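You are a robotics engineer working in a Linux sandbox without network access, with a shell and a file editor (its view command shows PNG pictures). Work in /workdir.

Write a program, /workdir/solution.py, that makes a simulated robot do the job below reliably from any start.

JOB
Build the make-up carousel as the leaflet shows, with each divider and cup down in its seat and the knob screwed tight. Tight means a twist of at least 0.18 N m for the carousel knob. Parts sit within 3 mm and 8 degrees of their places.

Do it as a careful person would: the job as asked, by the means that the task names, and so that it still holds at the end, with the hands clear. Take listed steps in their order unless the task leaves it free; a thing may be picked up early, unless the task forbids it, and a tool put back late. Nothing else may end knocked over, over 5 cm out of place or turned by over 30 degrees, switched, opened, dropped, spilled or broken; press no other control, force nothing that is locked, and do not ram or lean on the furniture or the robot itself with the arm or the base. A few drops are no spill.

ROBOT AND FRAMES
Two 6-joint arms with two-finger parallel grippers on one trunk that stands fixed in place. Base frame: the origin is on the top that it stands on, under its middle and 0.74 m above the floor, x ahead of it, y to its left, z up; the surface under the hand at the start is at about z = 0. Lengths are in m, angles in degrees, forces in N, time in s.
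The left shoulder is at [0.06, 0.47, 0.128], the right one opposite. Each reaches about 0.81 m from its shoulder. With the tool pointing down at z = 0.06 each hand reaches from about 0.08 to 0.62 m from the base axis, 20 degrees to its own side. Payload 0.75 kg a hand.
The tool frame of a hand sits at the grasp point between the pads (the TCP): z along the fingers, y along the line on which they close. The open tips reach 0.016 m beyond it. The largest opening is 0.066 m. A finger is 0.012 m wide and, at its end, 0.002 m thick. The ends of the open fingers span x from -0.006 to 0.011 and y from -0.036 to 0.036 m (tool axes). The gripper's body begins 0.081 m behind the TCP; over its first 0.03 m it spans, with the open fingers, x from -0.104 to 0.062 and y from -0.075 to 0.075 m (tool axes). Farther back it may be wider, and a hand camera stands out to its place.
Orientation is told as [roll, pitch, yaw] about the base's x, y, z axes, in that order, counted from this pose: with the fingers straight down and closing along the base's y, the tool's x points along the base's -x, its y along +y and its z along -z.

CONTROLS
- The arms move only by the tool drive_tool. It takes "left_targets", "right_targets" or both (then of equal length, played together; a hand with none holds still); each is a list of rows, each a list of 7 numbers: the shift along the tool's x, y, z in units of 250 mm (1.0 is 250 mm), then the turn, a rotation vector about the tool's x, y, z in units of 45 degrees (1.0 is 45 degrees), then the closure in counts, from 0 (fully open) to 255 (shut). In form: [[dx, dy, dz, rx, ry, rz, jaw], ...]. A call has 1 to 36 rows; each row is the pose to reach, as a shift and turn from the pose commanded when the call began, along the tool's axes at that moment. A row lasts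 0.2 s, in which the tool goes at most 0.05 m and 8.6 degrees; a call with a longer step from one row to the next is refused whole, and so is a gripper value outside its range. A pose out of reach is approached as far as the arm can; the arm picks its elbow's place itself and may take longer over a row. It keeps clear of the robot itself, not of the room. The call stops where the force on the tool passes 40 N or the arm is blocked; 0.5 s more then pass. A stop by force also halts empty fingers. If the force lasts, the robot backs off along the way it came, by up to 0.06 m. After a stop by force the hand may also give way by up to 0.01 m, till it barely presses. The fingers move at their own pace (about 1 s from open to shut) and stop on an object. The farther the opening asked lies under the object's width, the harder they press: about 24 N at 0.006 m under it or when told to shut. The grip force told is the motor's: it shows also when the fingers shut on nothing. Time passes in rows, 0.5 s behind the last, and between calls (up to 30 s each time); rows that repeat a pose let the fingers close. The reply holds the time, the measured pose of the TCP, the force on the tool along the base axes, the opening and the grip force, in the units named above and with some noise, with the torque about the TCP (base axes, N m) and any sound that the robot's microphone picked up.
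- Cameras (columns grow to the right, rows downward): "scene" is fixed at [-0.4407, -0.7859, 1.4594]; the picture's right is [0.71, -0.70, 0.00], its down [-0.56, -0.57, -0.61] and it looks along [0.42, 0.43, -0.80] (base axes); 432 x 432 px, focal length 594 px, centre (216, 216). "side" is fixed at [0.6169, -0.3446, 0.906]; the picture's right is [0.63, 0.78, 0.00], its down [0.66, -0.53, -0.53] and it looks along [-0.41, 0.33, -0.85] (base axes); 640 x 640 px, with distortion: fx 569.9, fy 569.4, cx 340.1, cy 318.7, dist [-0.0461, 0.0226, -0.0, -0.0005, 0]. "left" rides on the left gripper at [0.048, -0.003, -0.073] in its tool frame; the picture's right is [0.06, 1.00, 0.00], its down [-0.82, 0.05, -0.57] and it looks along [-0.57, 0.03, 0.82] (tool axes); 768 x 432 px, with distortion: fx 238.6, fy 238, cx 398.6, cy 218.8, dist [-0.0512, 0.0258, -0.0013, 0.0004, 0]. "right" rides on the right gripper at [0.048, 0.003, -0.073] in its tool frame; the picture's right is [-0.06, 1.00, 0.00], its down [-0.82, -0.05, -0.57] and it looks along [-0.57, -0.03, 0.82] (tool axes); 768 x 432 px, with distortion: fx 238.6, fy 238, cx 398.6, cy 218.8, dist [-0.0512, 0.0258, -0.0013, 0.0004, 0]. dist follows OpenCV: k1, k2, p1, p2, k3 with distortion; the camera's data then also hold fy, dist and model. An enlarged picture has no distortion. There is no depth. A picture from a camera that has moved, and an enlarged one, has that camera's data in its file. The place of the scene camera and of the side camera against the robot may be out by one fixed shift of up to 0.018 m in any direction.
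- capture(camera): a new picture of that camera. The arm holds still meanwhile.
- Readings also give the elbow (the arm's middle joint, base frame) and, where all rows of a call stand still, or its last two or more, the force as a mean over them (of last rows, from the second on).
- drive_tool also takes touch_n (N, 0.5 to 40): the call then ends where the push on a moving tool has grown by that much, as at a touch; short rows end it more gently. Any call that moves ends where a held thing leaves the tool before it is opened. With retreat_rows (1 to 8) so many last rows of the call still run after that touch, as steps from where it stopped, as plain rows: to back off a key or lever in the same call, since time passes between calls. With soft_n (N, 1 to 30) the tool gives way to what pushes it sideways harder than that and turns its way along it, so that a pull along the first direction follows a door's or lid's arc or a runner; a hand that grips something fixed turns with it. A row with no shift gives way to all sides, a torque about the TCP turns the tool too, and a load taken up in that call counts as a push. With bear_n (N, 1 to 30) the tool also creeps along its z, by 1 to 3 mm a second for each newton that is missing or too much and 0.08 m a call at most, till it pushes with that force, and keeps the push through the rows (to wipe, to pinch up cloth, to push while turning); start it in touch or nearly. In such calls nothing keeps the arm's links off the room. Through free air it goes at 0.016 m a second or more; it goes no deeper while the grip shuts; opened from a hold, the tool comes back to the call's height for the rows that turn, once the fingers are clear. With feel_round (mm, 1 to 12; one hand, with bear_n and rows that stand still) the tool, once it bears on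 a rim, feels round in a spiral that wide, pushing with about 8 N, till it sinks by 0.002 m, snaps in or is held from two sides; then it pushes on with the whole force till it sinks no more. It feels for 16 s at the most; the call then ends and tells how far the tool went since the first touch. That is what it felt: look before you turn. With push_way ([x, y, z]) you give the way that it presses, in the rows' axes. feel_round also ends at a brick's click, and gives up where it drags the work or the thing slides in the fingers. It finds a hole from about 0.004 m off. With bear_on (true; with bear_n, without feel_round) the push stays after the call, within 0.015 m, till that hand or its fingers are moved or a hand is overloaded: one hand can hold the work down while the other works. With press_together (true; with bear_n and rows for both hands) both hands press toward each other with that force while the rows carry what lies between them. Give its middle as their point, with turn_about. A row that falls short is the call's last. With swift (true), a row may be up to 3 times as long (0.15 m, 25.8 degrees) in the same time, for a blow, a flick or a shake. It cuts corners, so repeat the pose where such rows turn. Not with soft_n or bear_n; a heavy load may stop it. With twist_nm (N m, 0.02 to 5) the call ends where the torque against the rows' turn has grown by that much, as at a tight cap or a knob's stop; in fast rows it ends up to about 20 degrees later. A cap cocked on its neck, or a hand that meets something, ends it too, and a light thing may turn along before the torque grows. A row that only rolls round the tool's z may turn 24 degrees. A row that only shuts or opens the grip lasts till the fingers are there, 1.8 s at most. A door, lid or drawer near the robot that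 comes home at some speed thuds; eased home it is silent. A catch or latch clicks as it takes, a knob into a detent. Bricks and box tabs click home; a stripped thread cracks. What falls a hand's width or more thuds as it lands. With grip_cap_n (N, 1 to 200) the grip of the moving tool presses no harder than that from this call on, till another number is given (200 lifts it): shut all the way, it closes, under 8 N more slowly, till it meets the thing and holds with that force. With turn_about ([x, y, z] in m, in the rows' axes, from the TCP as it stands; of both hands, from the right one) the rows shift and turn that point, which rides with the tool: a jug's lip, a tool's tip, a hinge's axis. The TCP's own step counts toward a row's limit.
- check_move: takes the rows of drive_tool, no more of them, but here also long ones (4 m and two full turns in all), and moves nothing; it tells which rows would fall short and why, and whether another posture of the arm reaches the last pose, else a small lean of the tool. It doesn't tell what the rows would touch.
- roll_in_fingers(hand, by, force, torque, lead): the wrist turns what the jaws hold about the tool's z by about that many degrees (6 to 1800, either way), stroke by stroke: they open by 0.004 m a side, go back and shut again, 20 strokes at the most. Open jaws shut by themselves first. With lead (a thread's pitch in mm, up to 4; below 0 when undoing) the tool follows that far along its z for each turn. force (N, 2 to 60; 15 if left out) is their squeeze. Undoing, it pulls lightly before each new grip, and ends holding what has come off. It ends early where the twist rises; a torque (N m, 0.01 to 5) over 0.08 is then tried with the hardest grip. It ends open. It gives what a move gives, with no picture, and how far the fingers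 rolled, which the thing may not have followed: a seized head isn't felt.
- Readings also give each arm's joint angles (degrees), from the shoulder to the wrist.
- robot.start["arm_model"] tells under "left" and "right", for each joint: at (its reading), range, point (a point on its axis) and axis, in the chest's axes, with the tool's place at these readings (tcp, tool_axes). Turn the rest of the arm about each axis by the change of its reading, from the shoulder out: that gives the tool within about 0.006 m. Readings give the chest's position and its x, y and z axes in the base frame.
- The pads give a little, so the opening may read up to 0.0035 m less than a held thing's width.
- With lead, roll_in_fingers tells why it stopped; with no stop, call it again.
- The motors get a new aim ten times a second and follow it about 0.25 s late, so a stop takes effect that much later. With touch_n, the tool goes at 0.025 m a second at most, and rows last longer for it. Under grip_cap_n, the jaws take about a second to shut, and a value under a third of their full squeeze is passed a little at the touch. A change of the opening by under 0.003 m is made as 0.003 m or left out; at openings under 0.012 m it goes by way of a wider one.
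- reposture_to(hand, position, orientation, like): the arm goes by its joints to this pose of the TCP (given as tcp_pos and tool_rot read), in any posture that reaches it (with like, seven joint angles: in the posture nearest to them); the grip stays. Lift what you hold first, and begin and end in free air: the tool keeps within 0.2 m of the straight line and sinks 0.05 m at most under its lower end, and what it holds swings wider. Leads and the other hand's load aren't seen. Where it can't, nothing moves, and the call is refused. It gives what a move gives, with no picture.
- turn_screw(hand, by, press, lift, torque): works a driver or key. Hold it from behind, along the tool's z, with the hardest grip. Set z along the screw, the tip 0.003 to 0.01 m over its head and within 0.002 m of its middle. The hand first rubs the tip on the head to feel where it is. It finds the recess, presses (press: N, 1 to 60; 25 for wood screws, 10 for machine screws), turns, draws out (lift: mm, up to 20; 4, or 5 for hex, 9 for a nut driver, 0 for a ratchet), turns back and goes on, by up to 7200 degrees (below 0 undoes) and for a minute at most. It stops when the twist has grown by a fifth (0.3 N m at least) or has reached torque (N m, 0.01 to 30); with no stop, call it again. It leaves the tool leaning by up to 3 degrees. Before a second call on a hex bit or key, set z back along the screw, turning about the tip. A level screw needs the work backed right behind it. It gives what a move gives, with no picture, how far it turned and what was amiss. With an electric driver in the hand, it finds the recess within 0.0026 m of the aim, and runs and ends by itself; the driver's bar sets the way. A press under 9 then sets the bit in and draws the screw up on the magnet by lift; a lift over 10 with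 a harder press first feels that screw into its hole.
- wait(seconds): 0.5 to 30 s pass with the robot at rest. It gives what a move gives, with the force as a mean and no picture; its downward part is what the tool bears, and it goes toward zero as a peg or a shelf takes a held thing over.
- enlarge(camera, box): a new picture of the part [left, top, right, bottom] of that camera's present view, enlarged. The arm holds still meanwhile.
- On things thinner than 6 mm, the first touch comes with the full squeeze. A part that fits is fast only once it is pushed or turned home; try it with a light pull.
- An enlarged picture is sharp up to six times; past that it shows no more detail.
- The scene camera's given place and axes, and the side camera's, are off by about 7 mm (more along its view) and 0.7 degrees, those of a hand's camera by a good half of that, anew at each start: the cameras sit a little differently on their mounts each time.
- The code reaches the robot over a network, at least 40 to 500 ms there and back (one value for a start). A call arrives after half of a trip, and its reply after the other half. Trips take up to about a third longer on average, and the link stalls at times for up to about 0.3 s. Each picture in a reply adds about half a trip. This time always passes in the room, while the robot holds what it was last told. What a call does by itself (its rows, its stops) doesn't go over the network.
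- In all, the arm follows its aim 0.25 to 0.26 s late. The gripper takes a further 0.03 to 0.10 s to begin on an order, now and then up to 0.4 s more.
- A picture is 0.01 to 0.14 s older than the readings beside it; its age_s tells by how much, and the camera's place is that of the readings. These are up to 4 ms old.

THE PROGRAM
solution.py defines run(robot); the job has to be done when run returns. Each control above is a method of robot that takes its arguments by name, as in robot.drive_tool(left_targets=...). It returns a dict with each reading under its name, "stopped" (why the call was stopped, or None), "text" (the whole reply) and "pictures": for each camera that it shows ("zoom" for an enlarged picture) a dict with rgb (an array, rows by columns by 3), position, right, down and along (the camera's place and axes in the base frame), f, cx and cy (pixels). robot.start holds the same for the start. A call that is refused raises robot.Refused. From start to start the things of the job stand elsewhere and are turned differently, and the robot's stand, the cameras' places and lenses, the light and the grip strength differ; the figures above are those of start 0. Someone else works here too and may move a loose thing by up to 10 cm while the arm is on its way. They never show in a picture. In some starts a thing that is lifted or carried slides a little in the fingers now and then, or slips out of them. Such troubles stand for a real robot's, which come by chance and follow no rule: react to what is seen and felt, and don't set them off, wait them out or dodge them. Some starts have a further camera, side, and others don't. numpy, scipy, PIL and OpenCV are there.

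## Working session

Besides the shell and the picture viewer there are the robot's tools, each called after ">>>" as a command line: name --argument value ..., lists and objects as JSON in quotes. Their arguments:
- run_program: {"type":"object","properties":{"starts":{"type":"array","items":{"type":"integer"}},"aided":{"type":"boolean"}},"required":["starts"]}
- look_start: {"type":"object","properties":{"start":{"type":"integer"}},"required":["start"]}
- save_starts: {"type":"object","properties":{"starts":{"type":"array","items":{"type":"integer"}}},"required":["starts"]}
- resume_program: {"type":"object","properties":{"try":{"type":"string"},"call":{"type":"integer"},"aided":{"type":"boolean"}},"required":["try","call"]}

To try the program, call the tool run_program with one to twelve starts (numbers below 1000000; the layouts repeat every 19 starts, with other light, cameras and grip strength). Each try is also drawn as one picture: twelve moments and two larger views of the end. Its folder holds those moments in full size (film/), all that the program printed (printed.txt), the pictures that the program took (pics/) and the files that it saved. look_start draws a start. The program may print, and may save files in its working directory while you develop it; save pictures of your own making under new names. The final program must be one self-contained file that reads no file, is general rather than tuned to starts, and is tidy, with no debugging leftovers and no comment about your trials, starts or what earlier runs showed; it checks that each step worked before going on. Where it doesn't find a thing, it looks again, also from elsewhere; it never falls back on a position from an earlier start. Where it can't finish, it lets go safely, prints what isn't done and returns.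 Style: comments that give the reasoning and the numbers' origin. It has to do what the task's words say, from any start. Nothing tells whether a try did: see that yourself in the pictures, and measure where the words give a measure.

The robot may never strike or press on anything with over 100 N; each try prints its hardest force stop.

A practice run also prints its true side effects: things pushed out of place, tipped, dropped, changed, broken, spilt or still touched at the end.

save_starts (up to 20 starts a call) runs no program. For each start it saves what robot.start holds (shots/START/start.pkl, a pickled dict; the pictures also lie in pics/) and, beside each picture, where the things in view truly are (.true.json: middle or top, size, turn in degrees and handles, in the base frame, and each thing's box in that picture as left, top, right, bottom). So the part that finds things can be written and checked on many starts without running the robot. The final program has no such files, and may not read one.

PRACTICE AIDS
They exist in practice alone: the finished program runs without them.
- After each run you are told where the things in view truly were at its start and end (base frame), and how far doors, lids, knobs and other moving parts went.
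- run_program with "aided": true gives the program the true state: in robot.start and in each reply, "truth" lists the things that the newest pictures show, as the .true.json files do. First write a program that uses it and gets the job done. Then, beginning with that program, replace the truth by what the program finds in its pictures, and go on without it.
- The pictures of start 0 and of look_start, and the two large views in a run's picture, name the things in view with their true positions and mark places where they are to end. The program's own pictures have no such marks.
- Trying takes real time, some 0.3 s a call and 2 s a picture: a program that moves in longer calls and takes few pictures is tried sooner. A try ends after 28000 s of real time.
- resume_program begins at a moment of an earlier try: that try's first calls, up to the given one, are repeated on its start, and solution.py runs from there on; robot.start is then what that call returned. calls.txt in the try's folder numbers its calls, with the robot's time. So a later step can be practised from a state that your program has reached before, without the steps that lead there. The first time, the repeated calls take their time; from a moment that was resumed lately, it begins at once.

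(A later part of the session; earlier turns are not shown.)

```bash
cd /workdir && cat src/8_build.py
```

```text
# ---------------------------------------------------------------------------
# Picking parts up and seating them
# ---------------------------------------------------------------------------

# Where a part is held: its width there, the height on its axis, and how far the tips go past that.
GRIPS = {'ring': (42, 5.3, 1), 'turntable': (12, 115, 4), 'sleeve': (22, 25, 4),
         'divider': (4, 48, 5), 'cup tray': (22, 12, 3), 'cup': (32, 35, 4), 'dish': (22, 10.5, 3),
         'knob': (30, 23, 10)}
SPARE = 12.0   # by how much the fingers open wider than the part
BACK = 45.0    # the straight stretch before and after a grip
IN_HAND, LET_GO = spread(2, 1.5, 2, 2), spread(1, 0.7, 2, 2)
STUD_TIP, POST_END = 146.0, 133.0  # on the turntable


def grip_pose(kind, tilt):
    """The tool's pose in the part's frame, leaning by `tilt` toward the part's -x."""
    _, height, past = GRIPS[kind]
    return shift(z=height) @ turn('y', -tilt) @ FINGERS_DOWN @ shift(z=past - TIP)


def symmetries(shape):
    """The turns that leave a part as it was. Plain cream parts also go in upside down."""
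    count = shape.symmetry or 24
    turns = [turn('z', 2 * np.pi * k / count) for k in range(count)]
    over = shift(z=shape.height) @ turn('x', np.pi)
    return turns + [over @ T for T in turns if shape.colour == 'cream']


class Seat:
    """A place T on a parent part, or on the table.

    Higher than `free` above it, the part can go sideways; from `entry` down it is a close fit.
    Between the two it is best kept `berth` along the seat's x.
    """

    def __init__(self, parent, T, free, entry, berth=0.0):
        self.parent, self.T, self.free, self.entry, self.berth = parent, T, free, entry, berth
        self.part = None

    def place(self):
        return self.parent.place() @ self.T if self.parent else self.T

    def miss(self, part):
        """Where the part's middle is against its place, and how far its axis leans."""
        T = inv(self.place()) @ part.place()
        return apply(T, part.shape.middle) - part.shape.middle, min(lean(T), np.pi - lean(T))

    def holds(self, part):
        """The job's limits of 3 mm and 8 degrees, less the error of seeing."""
        offset, tilt = self.miss(part)
        return norm(offset[:2]) < 2.7 and abs(offset[2]) < 2 and tilt < 6 * DEG


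class Fitter(Bench):
    """Puts parts in their seats."""

    def ease(self, arm, poses, points, gap, floor=PEG_TOP):
        """How comfortable these tool poses are: up to about 2, and below 0 if they won't do."""
        joints = [arm.solve(T) for T in poses]
        reach = min(margin(q) for q in joints) / DEG
        if reach < 1.5:
            return -1
        room = min(arm.clearance(T, points, gap, floor=floor) for T in poses)
        if room < 1.5:
            return -1
        twist = abs(joints[0][3]) + abs(joints[0][5]) / 2
        ease = max(0.05, min(room, 10) / 10 + min(reach, 14) / 14 - 0.2 * twist)
        for failure in arm.failures:  # rather close the fingers another way, or lean otherwise
            T = inv(failure) @ poses[0]
            if norm(T[:3, 3]) < BACK + 15:
                ease *= 1 - T[1, 1]**8 * (0.7 if T[0, 0] > 0.95 else 0.4)
        return ease

    def best_pick(self, arm, part, grip, points):
        """The easiest of the like grips on a part: its ease, and the tool's pose on the part."""
        gap = GRIPS[part.kind][0] + SPARE
        ground = apply(part.place(), part.shape.cloud)[:, 2].min()
        tips = [(x, side * (gap / 2 + y), TIP)
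                for x in (-6, -2, 2, 6) for y in (-3, 0, 3, 6) for side in (1, -1)]
        options = []
        for hold in (like @ grip for like in symmetries(part.shape)):
            T = part.place() @ hold
            poses, swept = [T, T @ shift(z=-BACK), shift(z=BACK) @ T], apply(T, tips)
            ease = self.ease(arm, poses, points, gap, floor=ground - 1) * (1 - abs(T[2, 1]))
            if swept[:, 2].min() < PEG_TOP + 2:
                ease *= 1 - 0.9 * self.clutter_at(swept)
            options.append((ease, hold))
        return max(options, key=lambda option: option[0])

    def best_seat(self, arm, part, grip, seats):
        """The easiest way to seat a part held by `grip`: its ease, the seat and the part's turn."""
        points, gap = arm.obstacles([part], other_hand=False), GRIPS[part.kind][0] + SPARE
        options = []
        for seat, like in itertools.product(seats, symmetries(part.shape)):
            T = seat.place() @ like @ grip
            poses = [T, T @ shift(z=-BACK), shift(z=seat.free + 15) @ T]
            options.append((self.ease(arm, poses, points, gap, floor=0), seat, like))
        return max(options, key=lambda option: option[0])

    def plan(self, parts, seats):
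        """The arm, part and grip that suit best both where the part lies and where it goes.

        If no grip suits both, it is the best one for picking up, and has to be changed on the way.
        """
        best = 0, None
        tilts = sorted(range(-70, 71, 10), key=lambda tilt: abs(tilt - 22))
        for tilt, arm in itertools.product(tilts, self.scene.arms):
            grip, weight = grip_pose(parts[0].kind, tilt * DEG), 1 - abs(tilt - 22) / 120
            seating, points = None, arm.obstacles(other_hand=False)
            for part in parts:
                picking, hold = self.best_pick(arm, part, grip, points)
                if picking * weight > best[0]:
                    seating = seating or self.best_seat(arm, part, grip, seats)
                    merit = max(min(picking, seating[0]), 0.01 * picking) * weight
                    best = max(best, (merit, (arm, part, hold)), key=lambda option: option[0])
        if best[1] is None:
            for part in parts:
                part.lose()
            raise Trouble(f'no way to grip a {parts[0].kind}')
        return best[1]

    def approach(self, arm, part, hold, others=()):
        """Brings the open fingers in along their length, looking as they go."""
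        arm.open_to(GRIPS[part.kind][0] + SPARE)
        arm.travel(part.place() @ hold @ shift(z=-BACK))
        for back in 22, 0:
            if not any(self.observe(arm, [*others, part])):
                part.lose()
                raise Trouble(f'the {part.kind} has been moved')
            if not arm.creep(part.place() @ hold @ shift(z=-back), 8 if back else 3):
                raise Trouble(f'something is in the way of the grip on the {part.kind}')
        self.observe(arm, [*others, part])
        arm.settle(part.place() @ hold, 1)

    def shut_on(self, arm, part):
        """The pads give, so the opening reads up to 3.5 mm less than the part's width."""
        arm.open_to(0)
        if not (arm.grips(part) and -4.5 < arm.gap - GRIPS[part.kind][0] < 2):
            raise Trouble(f'the fingers missed the {part.kind}')

    def grasp(self, arm, part, hold):
        self.park(self.other(arm))
        self.approach(arm, part, hold)
        self.shut_on(arm, part)
        part.hand_over(arm.tool, IN_HAND)

    def fetch(self, arm, part, hold):
        self.grasp(arm, part, hold)
        # The pads bring the part to the middle between them, and square with them.
        off = to_vector(part.T @ hold) * [1, 0, 1, 0, 1, 0]
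        part.reset(arm.tool, from_vector(off) @ inv(hold), IN_HAND)
        arm.held = part
        arm.go(shift(z=BACK) @ arm.aim())
        self.observe(arm, [part])

    def watch(self, arm, part):
        """Takes the free hand's camera to where it sees the whole carousel from the side.

        The holding hand's camera sees a divider edge-on, so this one has to see its face.
        """
        if arm.jaw:
            arm.open_to(OPEN)
        middle, swing = apply(self.foot.place(), [0, 0, 100]), 0
        if part.kind == 'divider':
            swing = (bearing(part.place()[:, 0]) - arm.heading(middle)) % np.pi - np.pi / 2
        T = arm.viewpoint(middle, 310, np.clip(swing, -55 * DEG, 55 * DEG), tilt=35 * DEG)
        if T is not None and distance_between(T, arm.tool.place())[0] > 20:
            arm.travel(T)

    def check(self, part, seat):
        """Both cameras look at a part and at what it goes on. False if neither finds the latter."""
        supports = [seat.parent]
        if seat.parent not in (self.foot, self.turntable):
            supports.insert(0, self.turntable)
        supports[0].loosen(spread(0.4, 0.05, 0.2, 2))  # the foot slides, the turntable spins
        for loose in supports[1:] + [part]:
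            loose.loosen(spread(0.2, 0.2, 0.4, 0.7))
        seen = [self.observe(arm, supports + [part])
                for arm in sorted(self.scene.arms, key=lambda arm: arm.held is not part)]
        return any(any(results[:-1]) for results in seen)

    def insert(self, arm, part, seat, like):
        """Lowers the held part into its seat. Where it lands on something, it is lifted again."""
        def goal(height):
            berth = seat.berth if height > seat.entry else 0
            return seat.place() @ shift(berth, 0, height) @ like @ inv(part.T)

        def lower():
            """Goes down in stages, with a look after each, and no further than the first touch."""
            for height in seat.free + 7, seat.entry + 7:
                if seat.miss(part)[0][2] > height + 4:
                    if not arm.creep(goal(height), 4):
                        return
                    self.check(part, seat)
                    arm.settle(goal(height), 2)
            if arm.enter(goal(seat.entry)):
                self.check(part, seat)
                if arm.creep(goal(min(4, seat.entry - 6)), 8):
                    arm.creep(goal(-4), 1.5)

        self.park(self.other(arm))
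        arm.travel(goal(seat.free + 20))
        self.watch(self.other(arm), part)
        if not self.check(part, seat):
            raise Trouble('the carousel has been moved')
        for _ in range(4):
            lower()
            self.check(part, seat)
            if seat.miss(part)[0][2] < 3.5:
                return
            arm.go(shift(z=12 + arm.error()[2]) @ arm.aim())
            self.check(part, seat)
        raise Trouble(f'the {part.kind} does not go in')

    def release(self, arm, part, parent):
        part.hand_over(parent, LET_GO)
        arm.held = None
        arm.open_to(GRIPS[part.kind][0] + SPARE)
        arm.go(arm.aim() @ shift(z=-BACK))

    def free_spots(self, part):
        """Ways to leave a part on the table, the best first.

        A good spot is bare, open all round, well away from the carousel, and handy for the arm
        that is nearer to the carousel. A sleeve may also be left lying, as it doesn't roll.
        """
        arm, centre = self.nearer(self.foot.middle()), self.foot.middle()[:2]
        points = arm.obstacles([part], other_hand=False)[:, :2]
        patch = np.mgrid[-1:1:21j, -1:1:21j].reshape(2, -1).T * (part.shape.radius + 8)

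        def merit(spot):
            free = min(norm(points - spot, axis=1).min(), norm(centre - spot) - 130)
            return (min(free - part.shape.radius, 70) - 80 * self.clutter_at(patch + spot)
                    - 0.15 * abs(norm(arm.shoulder[:2, 3] - spot) - 380))

        rests = [IDENTITY]
        if part.kind == 'sleeve':
            rests += [resting(part.shape, turn('z', way * DEG) @ turn('y', 90 * DEG))
                      for way in (0, 45, 90, 135)]
        spots = sorted(itertools.product(range(130, 440, 20), range(-360, 361, 20)), key=merit)
        return [Seat(None, shift(*spot) @ rest, PEG_TOP, 0)
                for spot in spots[:-150:-1] for rest in rests]

    def set_down(self, arm):
        part = arm.held
        self.park(self.other(arm))
        for spot in self.free_spots(part):
            ease, _, like = self.best_seat(arm, part, inv(part.T), [spot])
            if ease > 0.5:
                goal = spot.place() @ like @ inv(part.T)
                arm.travel(shift(z=PEG_TOP + 12) @ goal)
                if arm.creep(shift(z=BOARD + 3) @ goal, 2):  # else it has come down on a peg
                    arm.creep(shift(z=-4) @ goal, 1.5)
                    self.release(arm, part, None)
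                    self.observe(arm, [part])
                    return
                arm.go(shift(z=PEG_TOP + 12) @ goal)
        raise Trouble(f'there is no place to put the {part.kind} down')

    def mount(self, kind, seats):
        """Takes one more part of a kind to one of these seats, or at least a step nearer to it."""
        if not any(arm.held for arm in self.scene.arms):
            self.survey(kind)
            loose = [part for part in self.kit[kind] if part.is_known() and part.seat is None]
            self.fetch(*self.plan([part for part in loose if part.parent] or loose, seats))
        arm = self.left if self.left.held else self.right
        part = arm.held
        ease, seat, like = self.best_seat(arm, part, inv(part.T), seats)
        if ease < 0:
            self.set_down(arm)
            return
        self.insert(arm, part, seat, like)
        self.release(arm, part, seat.parent)
        self.check(part, seat)
        if not seat.holds(part):
            raise Trouble(f'the {part.kind} is not down in its seat')
        seat.part, part.seat = part, seat

    def spin(self, angle):
        """Turns the turntable by its post."""
        turntable, options = self.turntable, []
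        way = [turn('z', part) for part in np.linspace(0, angle, 20)]
        for arm in self.scene.arms:
            points = arm.obstacles(other_hand=False)
            for tilt, like in itertools.product((10, 20, 30), symmetries(turntable.shape)):
                hold = like @ grip_pose('turntable', tilt * DEG)
                poses = [turntable.place() @ T @ hold @ shift(z=-back)
                         for T in (way[0], way[10], way[-1]) for back in (0, BACK)]
                if np.ptp([arm.solve(T)[5] for T in poses]) < np.pi:
                    options.append((self.ease(arm, poses[:1] + poses[1::2], points, 24), arm, hold))
        _, arm, hold = max(options, key=lambda option: option[0])
        self.grasp(arm, turntable, hold)
        start = turntable.place()
        arm.follow([arm.solve(start @ T @ inv(start) @ arm.aim()) for T in way])
        self.release(arm, turntable, self.foot)
        self.observe(arm, [turntable])
```

```bash
cd /workdir && cat src/7_job.py src/3_filter.py
```

```text
# ---------------------------------------------------------------------------
# Getting to know the arms and the table
# ---------------------------------------------------------------------------

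KIT = {'foot': 1, 'turntable': 1, 'cup tray': 1, 'cup': 4, 'dish': 1, 'knob': 1, 'divider': 4,
       'ring': 1, 'sleeve': 2}
POST_TOP = 170.0  # nothing on the table is higher, so above it a hand may move unseeing
UNSURE = spread(8, 5, 10, 10)
CONFIRMED = 1.1   # the trust in a part that has fitted in two pictures
# Pictures of these spots, each some 300 mm across, cover the work area.
SPOTS = [(200, -330), (150, -130), (300, -200), (440, -90), (300, -20),
         (430, 90), (260, 130), (220, 250), (220, 380), (400, -380), (400, 380), (110, 100)]
# The cells of a map of the work area, at half the pegs' height.
CELL = 3
MAP = np.moveaxis(np.mgrid[0:520:CELL, -560:560:CELL, BOARD + 4:BOARD + 5][..., 0], 0, -1)


class Bench:
    """Both arms and all parts: finds the parts, and keeps track of them."""

    def __init__(self, robot):
        self.robot, self.scene = robot, Scene()
        self.left, self.right = (Arm(self.scene, robot, side) for side in ('left', 'right'))
        self.kit = {kind: [Part(self.scene, kind) for _ in range(count)]
                    for kind, count in KIT.items()}
        self.foot, self.turntable, self.tray, self.dish, self.knob = (
            self.kit[kind][0] for kind in ('foot', 'turntable', 'cup tray', 'dish', 'knob'))
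        self.clutter = np.full(MAP.shape[:2], 0.25)  # 0 is bare, 1 an edge; unseen lies between

    def park(self, arm):
        home = shift(300, 0.72 * arm.shoulder[1, 3], 260)
        if norm(arm.tool.place()[:3, 3] - home[:3, 3]) > 20:
            arm.travel(home @ arm.attitude(home[:3, 3], 0, 10 * DEG))

    def outline(self, camera, parts):
        """Points that bound these parts, with room for how unsure they are from this camera."""
        points = []
        for part in parts:
            doubt = 2.5 * np.sqrt(np.diag(self.scene.expect(camera, part)[1])[:3].max()) + 3
            corners = part.shape.hull.corners
            outward = corners - part.shape.middle
            points.append(apply(part.place(),
                                corners + doubt * outward / norm(outward, axis=1)[:, None]))
        return np.concatenate(points)

    def other(self, arm):
        return self.right if arm is self.left else self.left

    def nearer(self, point):
        return self.left if point[1] > 0 else self.right

    def clashes(self, shape, T):
        """The parts that one more at T would lie in."""
        return [part for part in self.scene.known()
                if part.shape.hull.distance(apply(inv(part.place()) @ T, [shape.middle]))[0] < 7
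                or shape.hull.distance(apply(inv(T), [part.middle()]))[0] < 7]

    def discover(self, view, kind):
        """Seeks parts of a kind all over the picture. Better fits oust poorer ones."""
        shape = SHAPES[kind]
        for score, T in view.search(kind):
            place = view.camera.place() @ T
            clashing = self.clashes(shape, place)
            part = min(self.kit[kind], key=lambda part: (part not in clashing, part.trust))
            if clashing:  # it may be the same part, lying otherwise than was thought
                better = (clashing == [part] and part.parent is None and score > part.score
                          and abs(place[:3, 2] @ part.T[:3, 2]) < 0.9)
            else:
                better = score > part.trust
            if (better and score > GOOD_FIT + 0.05 and in_work_area(apply(place, shape.middle))
                    and abs(apply(place, shape.cloud)[:, 2].min() - 3) < 25):
                part.reset(None, place, UNSURE)
                part.trust = 0
                view.take(part, T, score)

    def calibrate(self, arm, part):
        """Learns the arm's errors from several sides of a big part that lies level on a board."""
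        side = np.sign(arm.shoulder[1, 3])
        for x, y in 2 * [(370, 260), (330, 130), (330, 380), (220, 260), (430, 200)]:
            arm.travel(arm.viewpoint(np.array([x, side * y, 0]), 400, floor=POST_TOP))
            view = arm.look()
            self.discover(view, part.kind)
            if part.T is not None:
                if self.circle(arm, part, [(arm.q, view.measurement)]):
                    return
                part.lose()
        raise Trouble(f'the {part.kind} is not to be found')

    def circle(self, arm, part, log):
        """Adds views from all round to the log. False if the part has been moved meanwhile."""
        side = np.sign(arm.shoulder[1, 3])
        for swing, tilt in (0, 5), (45, 20), (-45, 10), (-30, 35), (75, 5), (10, 40), (-75, 20):
            self.replay(arm, part, log)
            T = arm.viewpoint(apply(part.place(), [0, 0, 25]), 300, side * swing * DEG, tilt * DEG,
                              floor=POST_TOP - 15)
            if T is not None:
                arm.travel(T)
                view = arm.look(self.outline(arm.camera, [part]))
                if not view.track(part) or view.surprised:
                    return False
                log.append((arm.q, view.measurement))
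        self.replay(arm, part, log)
        return True

    def replay(self, arm, part, log):
        """Errors of several degrees are not small: the filter starts over from its best guess."""
        now = arm.q
        for _ in range(2):
            for frame in arm.base, arm.joints, arm.tool, arm.camera:
                frame.reset(frame.parent, frame.T, frame.sigma)
            level = shift(*part.T[:2, 3], BOARD) @ turn('z', bearing(part.T[:, 0]))
            part.reset(None, level, spread(50, 0.2, 0.05, 20))
            for q, measurement in log:
                arm.arrive(q)
                self.scene.update(arm.camera, part, *measurement)
        arm.arrive(now)

    def note_clutter(self, view):
        """Maps the edges that show between the parts: pegs, rails and the boards' borders."""
        points = apply(inv(view.camera.place()), MAP)
        shown = view.inside(view.project(points))
        shown[shown] = view.unobstructed(points[shown])
        shown = cv2.erode(shown.astype(np.uint8), np.ones((3, 3))) > 0
        columns, rows = view.project(points[shown]).astype(int).T
        edges = cv2.blur(np.max(view.directions, 0), (5, 5))[rows, columns]
        self.clutter[shown] += 0.7 * (edges - self.clutter[shown])

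    def clutter_at(self, points):
        cells = np.round((points[:, :2] - MAP[0, 0, :2]) / CELL).astype(int)
        rows, columns = np.clip(cells, 0, np.array(self.clutter.shape) - 1).T
        return np.sort(self.clutter[rows, columns])[-4:].mean()

    def scan(self, spot, swing, distance):
        """Looks down at a spot: checks the loose parts that show there, and seeks lost ones."""
        arm = self.nearer(spot)
        self.park(self.other(arm))
        T = arm.viewpoint(spot, distance, swing, 5 * DEG, floor=90)
        if T is None:
            return
        arm.travel(T)
        view = arm.look(spot + 0.45 * distance * np.r_[np.eye(3)[:2], -np.eye(3)[:2]])
        sought = [kind for kind in KIT if min(part.trust for part in self.kit[kind]) < CONFIRMED]
        for part in self.scene.known():
            shown = view.coverage(part.shape, self.scene.expect(arm.camera, part)[0], part)
            if part.parent is None and shown > 0.6 and not view.track(part) and shown > 0.8:
                part.lose()
                sought += [part.kind] * (part.kind not in sought)
        for kind in sought:
            self.discover(view, kind)
        self.note_clutter(view)

    def survey(self, needed):
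        """Seeks lost parts till each has been seen a second time, from elsewhere.

        What isn't found is left till its kind is needed: other parts may be hiding it till then.
        """
        def doubtful():
            return [part for part in self.scene.parts if part.trust < CONFIRMED
                    and (not part.given_up or part.kind in ('foot', needed))]

        for swing in np.array([0, 45, -45, 20, -20]) * DEG:
            for spot in [part.last_place for part in doubtful() if part.last_place is not None]:
                self.scan(spot * [1, 1, 0], swing, 300)
            for x, y in SPOTS:
                if any(part.trust < GOOD_FIT + 0.15 for part in doubtful()):
                    self.scan(np.array([x, y, 0]), swing, 300)
            for aside in np.array([50, -50]) * DEG:
                for part in doubtful():
                    if 0 < part.trust < CONFIRMED:
                        self.scan(part.middle(), swing + aside, 230)
        for part in doubtful():
            part.given_up = True
        for kind in 'foot', needed:
            if not any(part.is_known() and part.seat is None for part in self.kit[kind]):
                raise Trouble(f'no {kind} is to be found')

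    def observe(self, arm, parts):
        view = arm.look(self.outline(arm.camera, parts))
        return [view.track(part) for part in parts]

    def find_carousel(self):
        """Looks at the carousel from above. If it has been pushed or moved, it is sought widely."""
        top = next((part for part in (self.tray, self.turntable) if part.seat), self.foot)
        arm = min(self.scene.arms, key=lambda arm: (arm.held is not None,
                                                    arm is not self.nearer(top.middle())))
        self.park(self.other(arm))
        for doubt, swing in (3, 0), (3, 40), (50, -40), (0, 0):
            self.foot.loosen(spread(doubt, 0, 0, 0))
            T = arm.viewpoint(top.middle(), 330, swing * DEG, floor=POST_TOP + 20)
            if T is not None:
                arm.travel(T)
                if self.observe(arm, [top])[0]:
                    return
        top.lose()
        if top.is_known():
            raise Trouble('the carousel is not to be found')

# ---------------------------------------------------------------------------
# What is where: one Kalman filter over the arms' errors and all parts' poses
# ---------------------------------------------------------------------------

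class Scene:
    """Holds the frames, six unknowns each, and their joint covariance."""

    def __init__(self):
        self.frames, self.parts, self.arms = [], [], []
        self.covariance = np.zeros((0, 0))

    def enlist(self, frame):
        self.frames.append(frame)
        self.covariance = np.pad(self.covariance, (0, 6))
        return slice(len(self.covariance) - 6, len(self.covariance))

    def known(self, but=()):
        return [part for part in self.parts if part.is_known() and part not in but]

    def relative(self, frame, other):
        """The pose of `other` in `frame`, and how the unknowns move it, in its own axes."""
        (A, moves_a), (B, moves_b) = frame.locate(), other.locate()
        return inv(A) @ B, adjoint(inv(B)) @ (moves_b - moves_a)

    def expect(self, camera, part):
        T, H = self.relative(camera, part)
        return T, H @ self.covariance @ H.T

    def update(self, camera, part, T, A, b, limit=np.inf):
        """Takes in the equations A x = b of a fit at T, unless they surprise beyond `limit`."""
        expected, H = self.relative(camera, part)
        PH = self.covariance @ H.T
        damping = inv(np.eye(6) + A @ H @ PH)
        push = damping @ (b + A @ to_vector(inv(expected) @ T))
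        if push @ H @ PH @ push > limit:
            return False
        step = PH @ push
        self.covariance -= PH @ damping @ A @ PH.T
        self.covariance = (self.covariance + self.covariance.T) / 2
        for frame in self.frames:
            if frame.T is not None:
                frame.nudge(step[frame.slots])
        return True


class Frame:
    """A pose T in a parent frame (None for the room), with its uncertainty in the scene."""

    def __init__(self, scene, parent, T, sigma):
        self.scene, self.slots = scene, scene.enlist(self)
        self.reset(parent, T, sigma)

    def reset(self, parent, T, sigma):
        """Forgets what was known of this frame."""
        self.parent, self.T, self.sigma = parent, T, sigma
        self.scene.covariance[self.slots] = self.scene.covariance[:, self.slots] = 0
        self.loosen(sigma)

    def play(self, sigma):
        """The covariance of an unseen move of about that size."""
        return np.diag(sigma**2)

    def loosen(self, sigma):
        self.scene.covariance[self.slots, self.slots] += self.play(sigma)

    def nudge(self, step):
        self.T = self.T @ from_vector(step)

    def is_known(self):
        return self.T is not None and (self.parent is None or self.parent.is_known())

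    def place(self):
        """The pose in the room."""
        return self.T if self.parent is None else self.parent.place() @ self.T

    def locate(self):
        """The pose in the room, and the small motion that each unknown gives it."""
        if self.parent is None:
            T, moves = self.T, np.zeros((6, len(self.scene.covariance)))
        else:
            T, moves = self.parent.locate()
            T = T @ self.T
        moves[:, self.slots] = adjoint(T)
        return T, moves


class Joints(Frame):
    """The arm from shoulder to tool. Its unknowns are the offsets of the six joints' readings."""

    def __init__(self, scene, base, sigma):
        super().__init__(scene, base, IDENTITY, sigma)
        self.offsets = self.q = np.zeros(6)

    def set(self, q):
        self.q, self.T = q, forward(q + self.offsets)

    def nudge(self, step):
        self.offsets = self.offsets + step
        self.set(self.q)

    def locate(self):
        base, moves = self.parent.locate()
        frames = joint_frames(self.q + self.offsets)
        moves[:, self.slots] = np.transpose([adjoint(base @ T)[:, 3 + 'xyz'.index(axis)]
                                             for T, axis in zip(frames, JOINT_AXES)])
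        return base @ self.T, moves


class Part(Frame):
    """A part of the carousel. Its parent is the room, a tool, or the part that it sits on."""

    def __init__(self, scene, kind):
        self.kind, self.shape = kind, SHAPES[kind]
        super().__init__(scene, None, None, np.zeros(6))
        self.trust = self.score = 0  # the sum of the scores of its fits, and the last of them
        self.last_place = self.seat = None
        self.given_up = False        # a search of the whole table has not brought it to light
        scene.parts.append(self)

    def is_held(self):
        return any(self.parent is arm.tool for arm in self.scene.arms)

    def play(self, sigma):
        ways = np.eye(6)
        if self.is_held():  # it can slide along the pads, and swing about the line between them
            ways = adjoint(inv(self.T)) * [1, 0.25, 1, 0.25, 1.4, 0.25]
        if not self.shape.symmetry:  # a round part's turn neither shows nor matters
            ways[5] = 0
        return ways * sigma**2 @ ways.T

    def lose(self):
        """Has the part sought anew, unless it is in the carousel, which is sought as a whole."""
        if self.seat is None and not any(part.parent is self for part in self.scene.parts):
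            self.trust, self.last_place = 0, self.middle()
            self.reset(None, None, np.zeros(6))

    def middle(self):
        return apply(self.place(), self.shape.middle)

    def hand_over(self, parent, sigma):
        """Keeps the part where it is, but ties it to another parent."""
        self.reset(parent, inv(parent.place()) @ self.place() if parent else self.place(), sigma)
```

```bash
cd /workdir && cat dev/tail.py dev/sum.sh dev/off.py dev/mk.py dev/seg.sh dev/ed.py
```

```text
# ======================= development only =======================
import pickle as _pk, os as _os, time as _time, sys as _sys
np.set_printoptions(precision=2, suppress=True, linewidth=200)
_S = dict(n=0, view=None, notes=[], t0=_time.process_time())
def _log(*a):
    with open('dev.log', 'a') as f: print(*a, file=f)
def _flush():
    v = _S['view']
    if v is None: return
    im = v.raw[:, :, ::-1].copy()
    for shape, T, col, txt, S in _S['notes']:
        if len(S):
            U = v.project(apply(T, S[:, 0]))
            for u in U: cv2.circle(im, tuple(np.round(np.clip(u, -999, 1999) * 16).astype(int)), 12, col, -1, cv2.LINE_AA, 4)
            cv2.putText(im, txt, tuple(np.clip(U.min(0), 12, 700).astype(int).tolist()), 0, 0.45, col, 1, cv2.LINE_AA)
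    cv2.putText(im, f"{_S['n']} {v.arm.side}", (3, 425), 0, 0.6, (255, 255, 255), 2)
    _os.makedirs('v', exist_ok=True); cv2.imwrite(f"v/{_S['n']:03d}.jpg", im, [1, 88]); _S['view'] = None
def _wrap(cls, name):
    def deco(f):
        orig = getattr(cls, name); setattr(cls, name, lambda *a, **k: f(orig, *a, **k))
    return deco
@_wrap(View, '__init__')
def _(o, self, arm, picture):
    _flush(); o(self, arm, picture); self.raw = picture['rgb']; _S.update(n=_S['n'] + 1, view=self, notes=[]); _S['scene'] = arm.scene
    if 'calls' in _S: _snap(f"{_S['n']:03d}")
    _log(f"-- view {_S['n']} {arm.side} f={self.f:.0f} call {_S.get('calls')} cpu {_time.process_time() - _S['t0']:.0f}")
@_wrap(View, 'match')
def _(o, self, part, expected, cov):
    score, T = o(self, part, expected, cov)
    if score is not None:
        S = self.visible(part.shape, T, part)
        _S['notes'].append((part.shape, T, (0, 255, 0) if score >= GOOD_FIT else (0, 0, 255), f'{part.kind} {score:.2f}', S))
        _log(f'   match {part.kind} {score:.2f} n={len(S)} d', to_vector(inv(expected) @ T) / spread(1, 1, 1, 1), 'sd', np.sqrt(np.diag(cov)) / spread(1, 1, 1, 1))
    return score, T
@_wrap(View, 'search')
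def _(o, self, kind):
    r = o(self, kind); shape = SHAPES[kind]; done = []
    for k, (sc, T) in enumerate(r):
        W = self.camera.place() @ T; m = apply(W, shape.middle)
        if sc < (0.5 if k else 0.4) or any(norm(m - d) < 12 for d in done): continue
        done.append(m)
        _S['notes'].append((shape, T, (255, 255, 0) if sc >= GOOD_FIT + .05 else (255, 0, 255), f'{kind}? {sc:.2f}', self.visible(shape, T)))
        _log(f'   search {kind} {sc:.2f}', m.round(), f'lean {lean(W) / DEG:.0f} cov {self.coverage(shape, T):.2f} col {self.colour_share(shape, T):.2f}')
    return r
@_wrap(Part, 'lose')
def _(o, self):
    _log('   LOSE', self.kind, self.middle().round()); o(self)
@_wrap(Scene, 'update')
def _(o, self, camera, part, *a, **k):
    r = o(self, camera, part, *a, **k)
    if not r: _log('   SURPRISE', part.kind)
    return r
import io as _io, zlib as _zl
def _dumps(obj):
    class P(_pk.Pickler):
        def persistent_id(s, o):
            if isinstance(o, Shape): return ('shape', next(k for k, v in SHAPES.items() if v is o))
            if o is _S.get('robot'): return ('robot', 0)
            if isinstance(o, type) and globals().get(o.__name__) is o and o.__module__ == Shape.__module__: return ('class', o.__name__)
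            if isinstance(o, np.ndarray) and o.ndim == 3 and o.dtype == np.uint8: return ('none', 0)
    b = _io.BytesIO(); P(b).dump(obj); return _zl.compress(b.getvalue(), 1)
def _loads(data, robot=None):
    class U(_pk.Unpickler):
        def persistent_load(s, p): return {'shape': lambda: SHAPES[p[1]], 'robot': lambda: robot, 'class': lambda: globals()[p[1]], 'none': lambda: None}[p[0]]()
    return U(_io.BytesIO(_zl.decompress(data))).load()
def _snap(name):
    _os.makedirs('s', exist_ok=True); open(f's/{name}.pkl', 'wb').write(_dumps((_S['calls'], _S['bench'])))
@_wrap(Bench, '__init__')
def _(o, self, robot):
    _S['bench'] = self; _S['robot'] = robot; o(self, robot)
def _things(r):
    t = r.get('truth') or []
    if isinstance(t, dict): t = t.get('things') or [x for v in t.values() for x in (v.get('things', []) if isinstance(v, dict) else v if isinstance(v, list) else [])]
    if 'truth' in r and 'shown' not in _S: _S['shown'] = 1; _log('TRUTH', str(r['truth'])[:300])
    return [x for x in t if isinstance(x, dict) and 'centre' in x]
class _Rec:
    def __init__(s, robot): s.r = robot; s.start = robot.start; s.Refused = robot.Refused; s.f = open('rec.txt', 'w'); s.t = open('truth.txt', 'w'); _S['calls'] = 0
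    def __getattr__(s, name):
        def call(**k):
            r = getattr(s.r, name)(**k); _S['calls'] += 1; _S['last'] = r
            if name != 'enlarge': print(repr((_S['calls'], name, {x: v for x, v in k.items() if 'targets' not in x}, {x: v for x, v in r.items() if x not in ('pictures', 'text', 'truth') and 'chest' not in x and 'elbow' not in x})), file=s.f, flush=True)
            for t in _things(r):
                key = (t['name'], tuple(t['centre']), t.get('tilt'), t.get('yaw'))
                if key not in _S.setdefault('seen', set()):
                    _S['seen'].add(key); print(_S['calls'], t['name'], (1000 * np.array(t['centre'])).round().astype(int).tolist(), 'tilt', t.get('tilt'), 'yaw', t.get('yaw'), file=s.t, flush=True)
            if r.get('stopped'): _log('   STOPPED', _S['calls'], r['stopped'])
            odd = [x for x in r if x not in s.start and x not in ('stopped', 'text', 'pictures', 'truth') and 'mean' not in x and 'joints allow' not in x and 'cy of its own' not in x and 'so far' not in x]
            if odd: _log('   NOTE', _S['calls'], {x: r[x] for x in odd})
            return r
        return call
def _state():
    sc = _S.get('scene')
    if not sc: return
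    for a in sc.arms: _log(a.side, 'off', a.joints.offsets / DEG, 'mount', to_vector(inv(a.mount) @ a.camera.T) / spread(1, 1, 1, 1), 'sd', np.sqrt(np.diag(sc.covariance)[a.camera.slots])[:3], 'base', to_vector(inv(a.shoulder) @ a.base.T) / spread(1, 1, 1, 1))
    for p in sc.parts: _log('PART', p.kind, *(() if not p.is_known() else (p.middle(), f'lean {lean(p.place()) / DEG:.1f} yaw {bearing(p.place()[:, 0]) / DEG:.0f}')))
def _resume(robot):
    """The snapshot, among those embedded as _SNAPS, whose arms stand as robot.start says."""
    import base64
    options = [_loads(base64.b64decode(d), robot) for d in _SNAPS]
    calls, job = min(options, key=lambda o: sum(norm(a.q - inverse(inv(a.shoulder) @ read_pose(robot.start, a.side))) for a in o[1].scene.arms))
    _S.update(calls=calls, bench=job, robot=robot, scene=job.scene)
    for a in job.scene.arms: a.read(robot.start)
    return job
_run = run
def run(robot):
    import traceback
    open('dev.log', 'w').close()
    try: _run(_Rec(robot))
    except Exception: _log(traceback.format_exc())
    finally: _flush(); _state(); _log(f"cpu {_time.process_time() - _S['t0']:.0f}")
def _rel():
    c = _S.get('ins')
    if not c: return ''
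    part, seat, like = c
    return f"miss {to_vector(inv(seat.place()) @ part.place() @ inv(like)) / spread(1, 1, 1, 1)}" if part.T is not None else ''
@_wrap(Arm, 'follow')
def _(o, self, path, *a, **k):
    try: return o(self, path, *a, **k)
    finally:
        e = self.tool.place()[:3, 3] - self.pose_at(path[-1])[:3, 3]
        _log(f"   move {_S['calls']} {self.side} n={len(path)} at {self.tool.place()[:3, 3].round(1)} err {e} F {self.reply[self.side + '_force']} gap {self.gap:.1f}", _rel() if self.held else '')
@_wrap(Arm, 'open_to')
def _(o, self, gap):
    o(self, gap); _log(f"   jaw {_S['calls']} {self.side} {gap:.1f} -> {self.gap:.1f} grip {self.reply[self.side + '_gripper_force']}")
@_wrap(Fitter, 'insert')
def _(o, self, arm, part, seat, like):
    _S['ins'] = part, seat, like; _log('== insert', part.kind, 'in hand', to_vector(part.T @ _S['hold']) / spread(1, 1, 1, 1)); return o(self, arm, part, seat, like)
@_wrap(Fitter, 'check')
def _(o, self, *a):
    r = o(self, *a); _log('   CHECK', _rel()); return r
@_wrap(Fitter, 'fetch')
def _(o, self, arm, part, hold, *a):
    _S['ins'] = None; _S['hold'] = hold; T = part.place() @ hold
    _log('== fetch', part.kind, arm.side, part.middle().round(), f'tilt {180 - lean(hold) / DEG:.0f} q', (arm.solve(T) / DEG).round()); return o(self, arm, part, hold, *a)
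@_wrap(Fitter, 'mount')
def _(o, self, kind, *a):
    _snap(f"m{_S['calls']}"); _log('== mount', kind, 'call', _S['calls']); return o(self, kind, *a)
@_wrap(Fitter, 'spin')
def _(o, self, a):
    _S['ins'] = None; _snap(f"m{_S['calls']}"); _log('== spin', round(a / DEG), 'call', _S['calls']); return o(self, a)
@_wrap(Job, 'build')
def _(o, self):
    o(self); _snap(f"m{_S['calls']}"); _log('== built call', _S['calls'])
@_wrap(Job, 'stroke')
def _(o, self, arm, *a):
    r = o(self, arm, *a); _log('== stroke', _S['calls'], r, a[-1], f'q {(arm.q / DEG).round()}', self.knob.seat.miss(self.knob)[0]); return r
@_wrap(Job, 'fasten')
def _(o, self):
    _S['ins'] = None; _snap(f"m{_S['calls']}"); _log('== fasten call', _S['calls']); return o(self)
@_wrap(Trouble, '__init__')
def _(o, self, *a): _log('!! TROUBLE', *a); o(self, *a)
@_wrap(Arm, 'drive')
def _(o, self, aims, **k):
    q0 = self.q; qa = [inverse(inv(self.shoulder) @ T) for T in [self.command] + aims]; r = o(self, aims, **k)
    with open('arm.txt', 'a') as f:
        print(repr((_S['calls'], self.side, self.reply['time'], self.held and self.held.kind, (q0 / DEG).round(3).tolist(), (np.array(qa) / DEG).round(3).tolist(), (self.q / DEG).round(3).tolist(), self.reply[self.side + '_force'], self.reply[self.side + '_moment'])), file=f)
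    return r
@_wrap(Fitter, 'set_down')
def _(o, self, arm):
    _S['ins'] = None; _log('== set down call', _S['calls']); return o(self, arm)
#!/bin/bash
# sum.sh RUN/START : condensed log
f=/workdir/runs/${1/\//_start}/dev.log
grep -E "^==|TROUBLE|LOSE|SURPRISE|STOPPED|NOTE|Error|^cpu|${2:-xxxx}" $f | grep -v "so far" | cut -c1-${3:-140}
# offline access to the views of a run:  bench, view = load('012/5', 21)
import sys,json,cv2,numpy as np
sys.dont_write_bytecode=True; sys.path.insert(0,'/workdir'); import solution as S
from solution import *
S._log=lambda *a:None; S._flush=lambda:None
def load(run,n):
    import re
    d=f'/workdir/runs/{run.replace("/","_start")}'
    calls,bench=S._loads(open(f'{d}/s/{n:03d}.pkl','rb').read())
    side=re.search(rf'-- view {n} (\w+)',open(d+'/dev.log').read())[1]
    import glob; f=sorted(glob.glob(d+'/pics/*_zoom.png'),key=lambda f:int(f.split('/')[-1].split('_')[0]))[n-1-open(d+'/dev.log').read().count('-- view ')]
    pic=json.load(open(f[:-3]+'json')); pic['rgb']=cv2.imread(f)[:,:,::-1].copy()
    return bench,View(getattr(bench,side),pic)
# mk.py OUT.py BODY.py RUN/START:CALL ... : an extra dev file with embedded snapshots
import sys,base64
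s=open(sys.argv[2]).read()+'\n_SNAPS = [\n'
for a in sys.argv[3:]:
    r,c=a.split(':'); s+=repr(base64.b64encode(open(f'/workdir/runs/{r.replace("/","_start")}/s/m{c}.pkl','rb').read()).decode())+',\n'
open(sys.argv[1],'w').write(s+']\n')
#!/bin/bash
# seg.sh RUN/START FROMCALL TOCALL [width]: the log between two calls, merged with the truth
python3 - "$@" <<'P'
import sys,re
d='/workdir/runs/'+sys.argv[1].replace('/','_start'); a,b=int(sys.argv[2]),int(sys.argv[3]); w=int(sys.argv[4]) if len(sys.argv)>4 else 170
T={}
for l in open(d+'/truth.txt'): T.setdefault(int(l.split()[0]),[]).append(re.sub('carousel |brush | tray|glide ','',l.strip()))
c=0
for l in open(d+'/dev.log'):
    m=re.search(r'(?:call|move|jaw) (\d+)',l)
    if m: c=int(m[1])
    if a<=c<=b:
        l=re.sub(r' sd \[.*','',l.rstrip()); l=re.sub(r'(\d\.\d)\d+',r'\1',l); l=re.sub(r'\s+',' ',l).replace('[ ','[').replace(' ]',']')
        if 'search' in l or 'so far' in l: continue
        print(l[:w])
        if m:
            for k in [k for k in T if a<=k<=c]: print('     T',' | '.join(x.split(' ',1)[1] for x in T.pop(k)))
P
def edit(p,*pairs):
    p='/workdir/'+p; s=open(p).read()
    for a,b in pairs:
        if isinstance(a,tuple):
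            i=s.index(a[0]); j=s.index(a[1],i) if a[1] else len(s); s=s[:i]+b+s[j:]
        else:
            assert a in s,(p,a); s=s.replace(a,b)
    open(p,'w').write(s)
```

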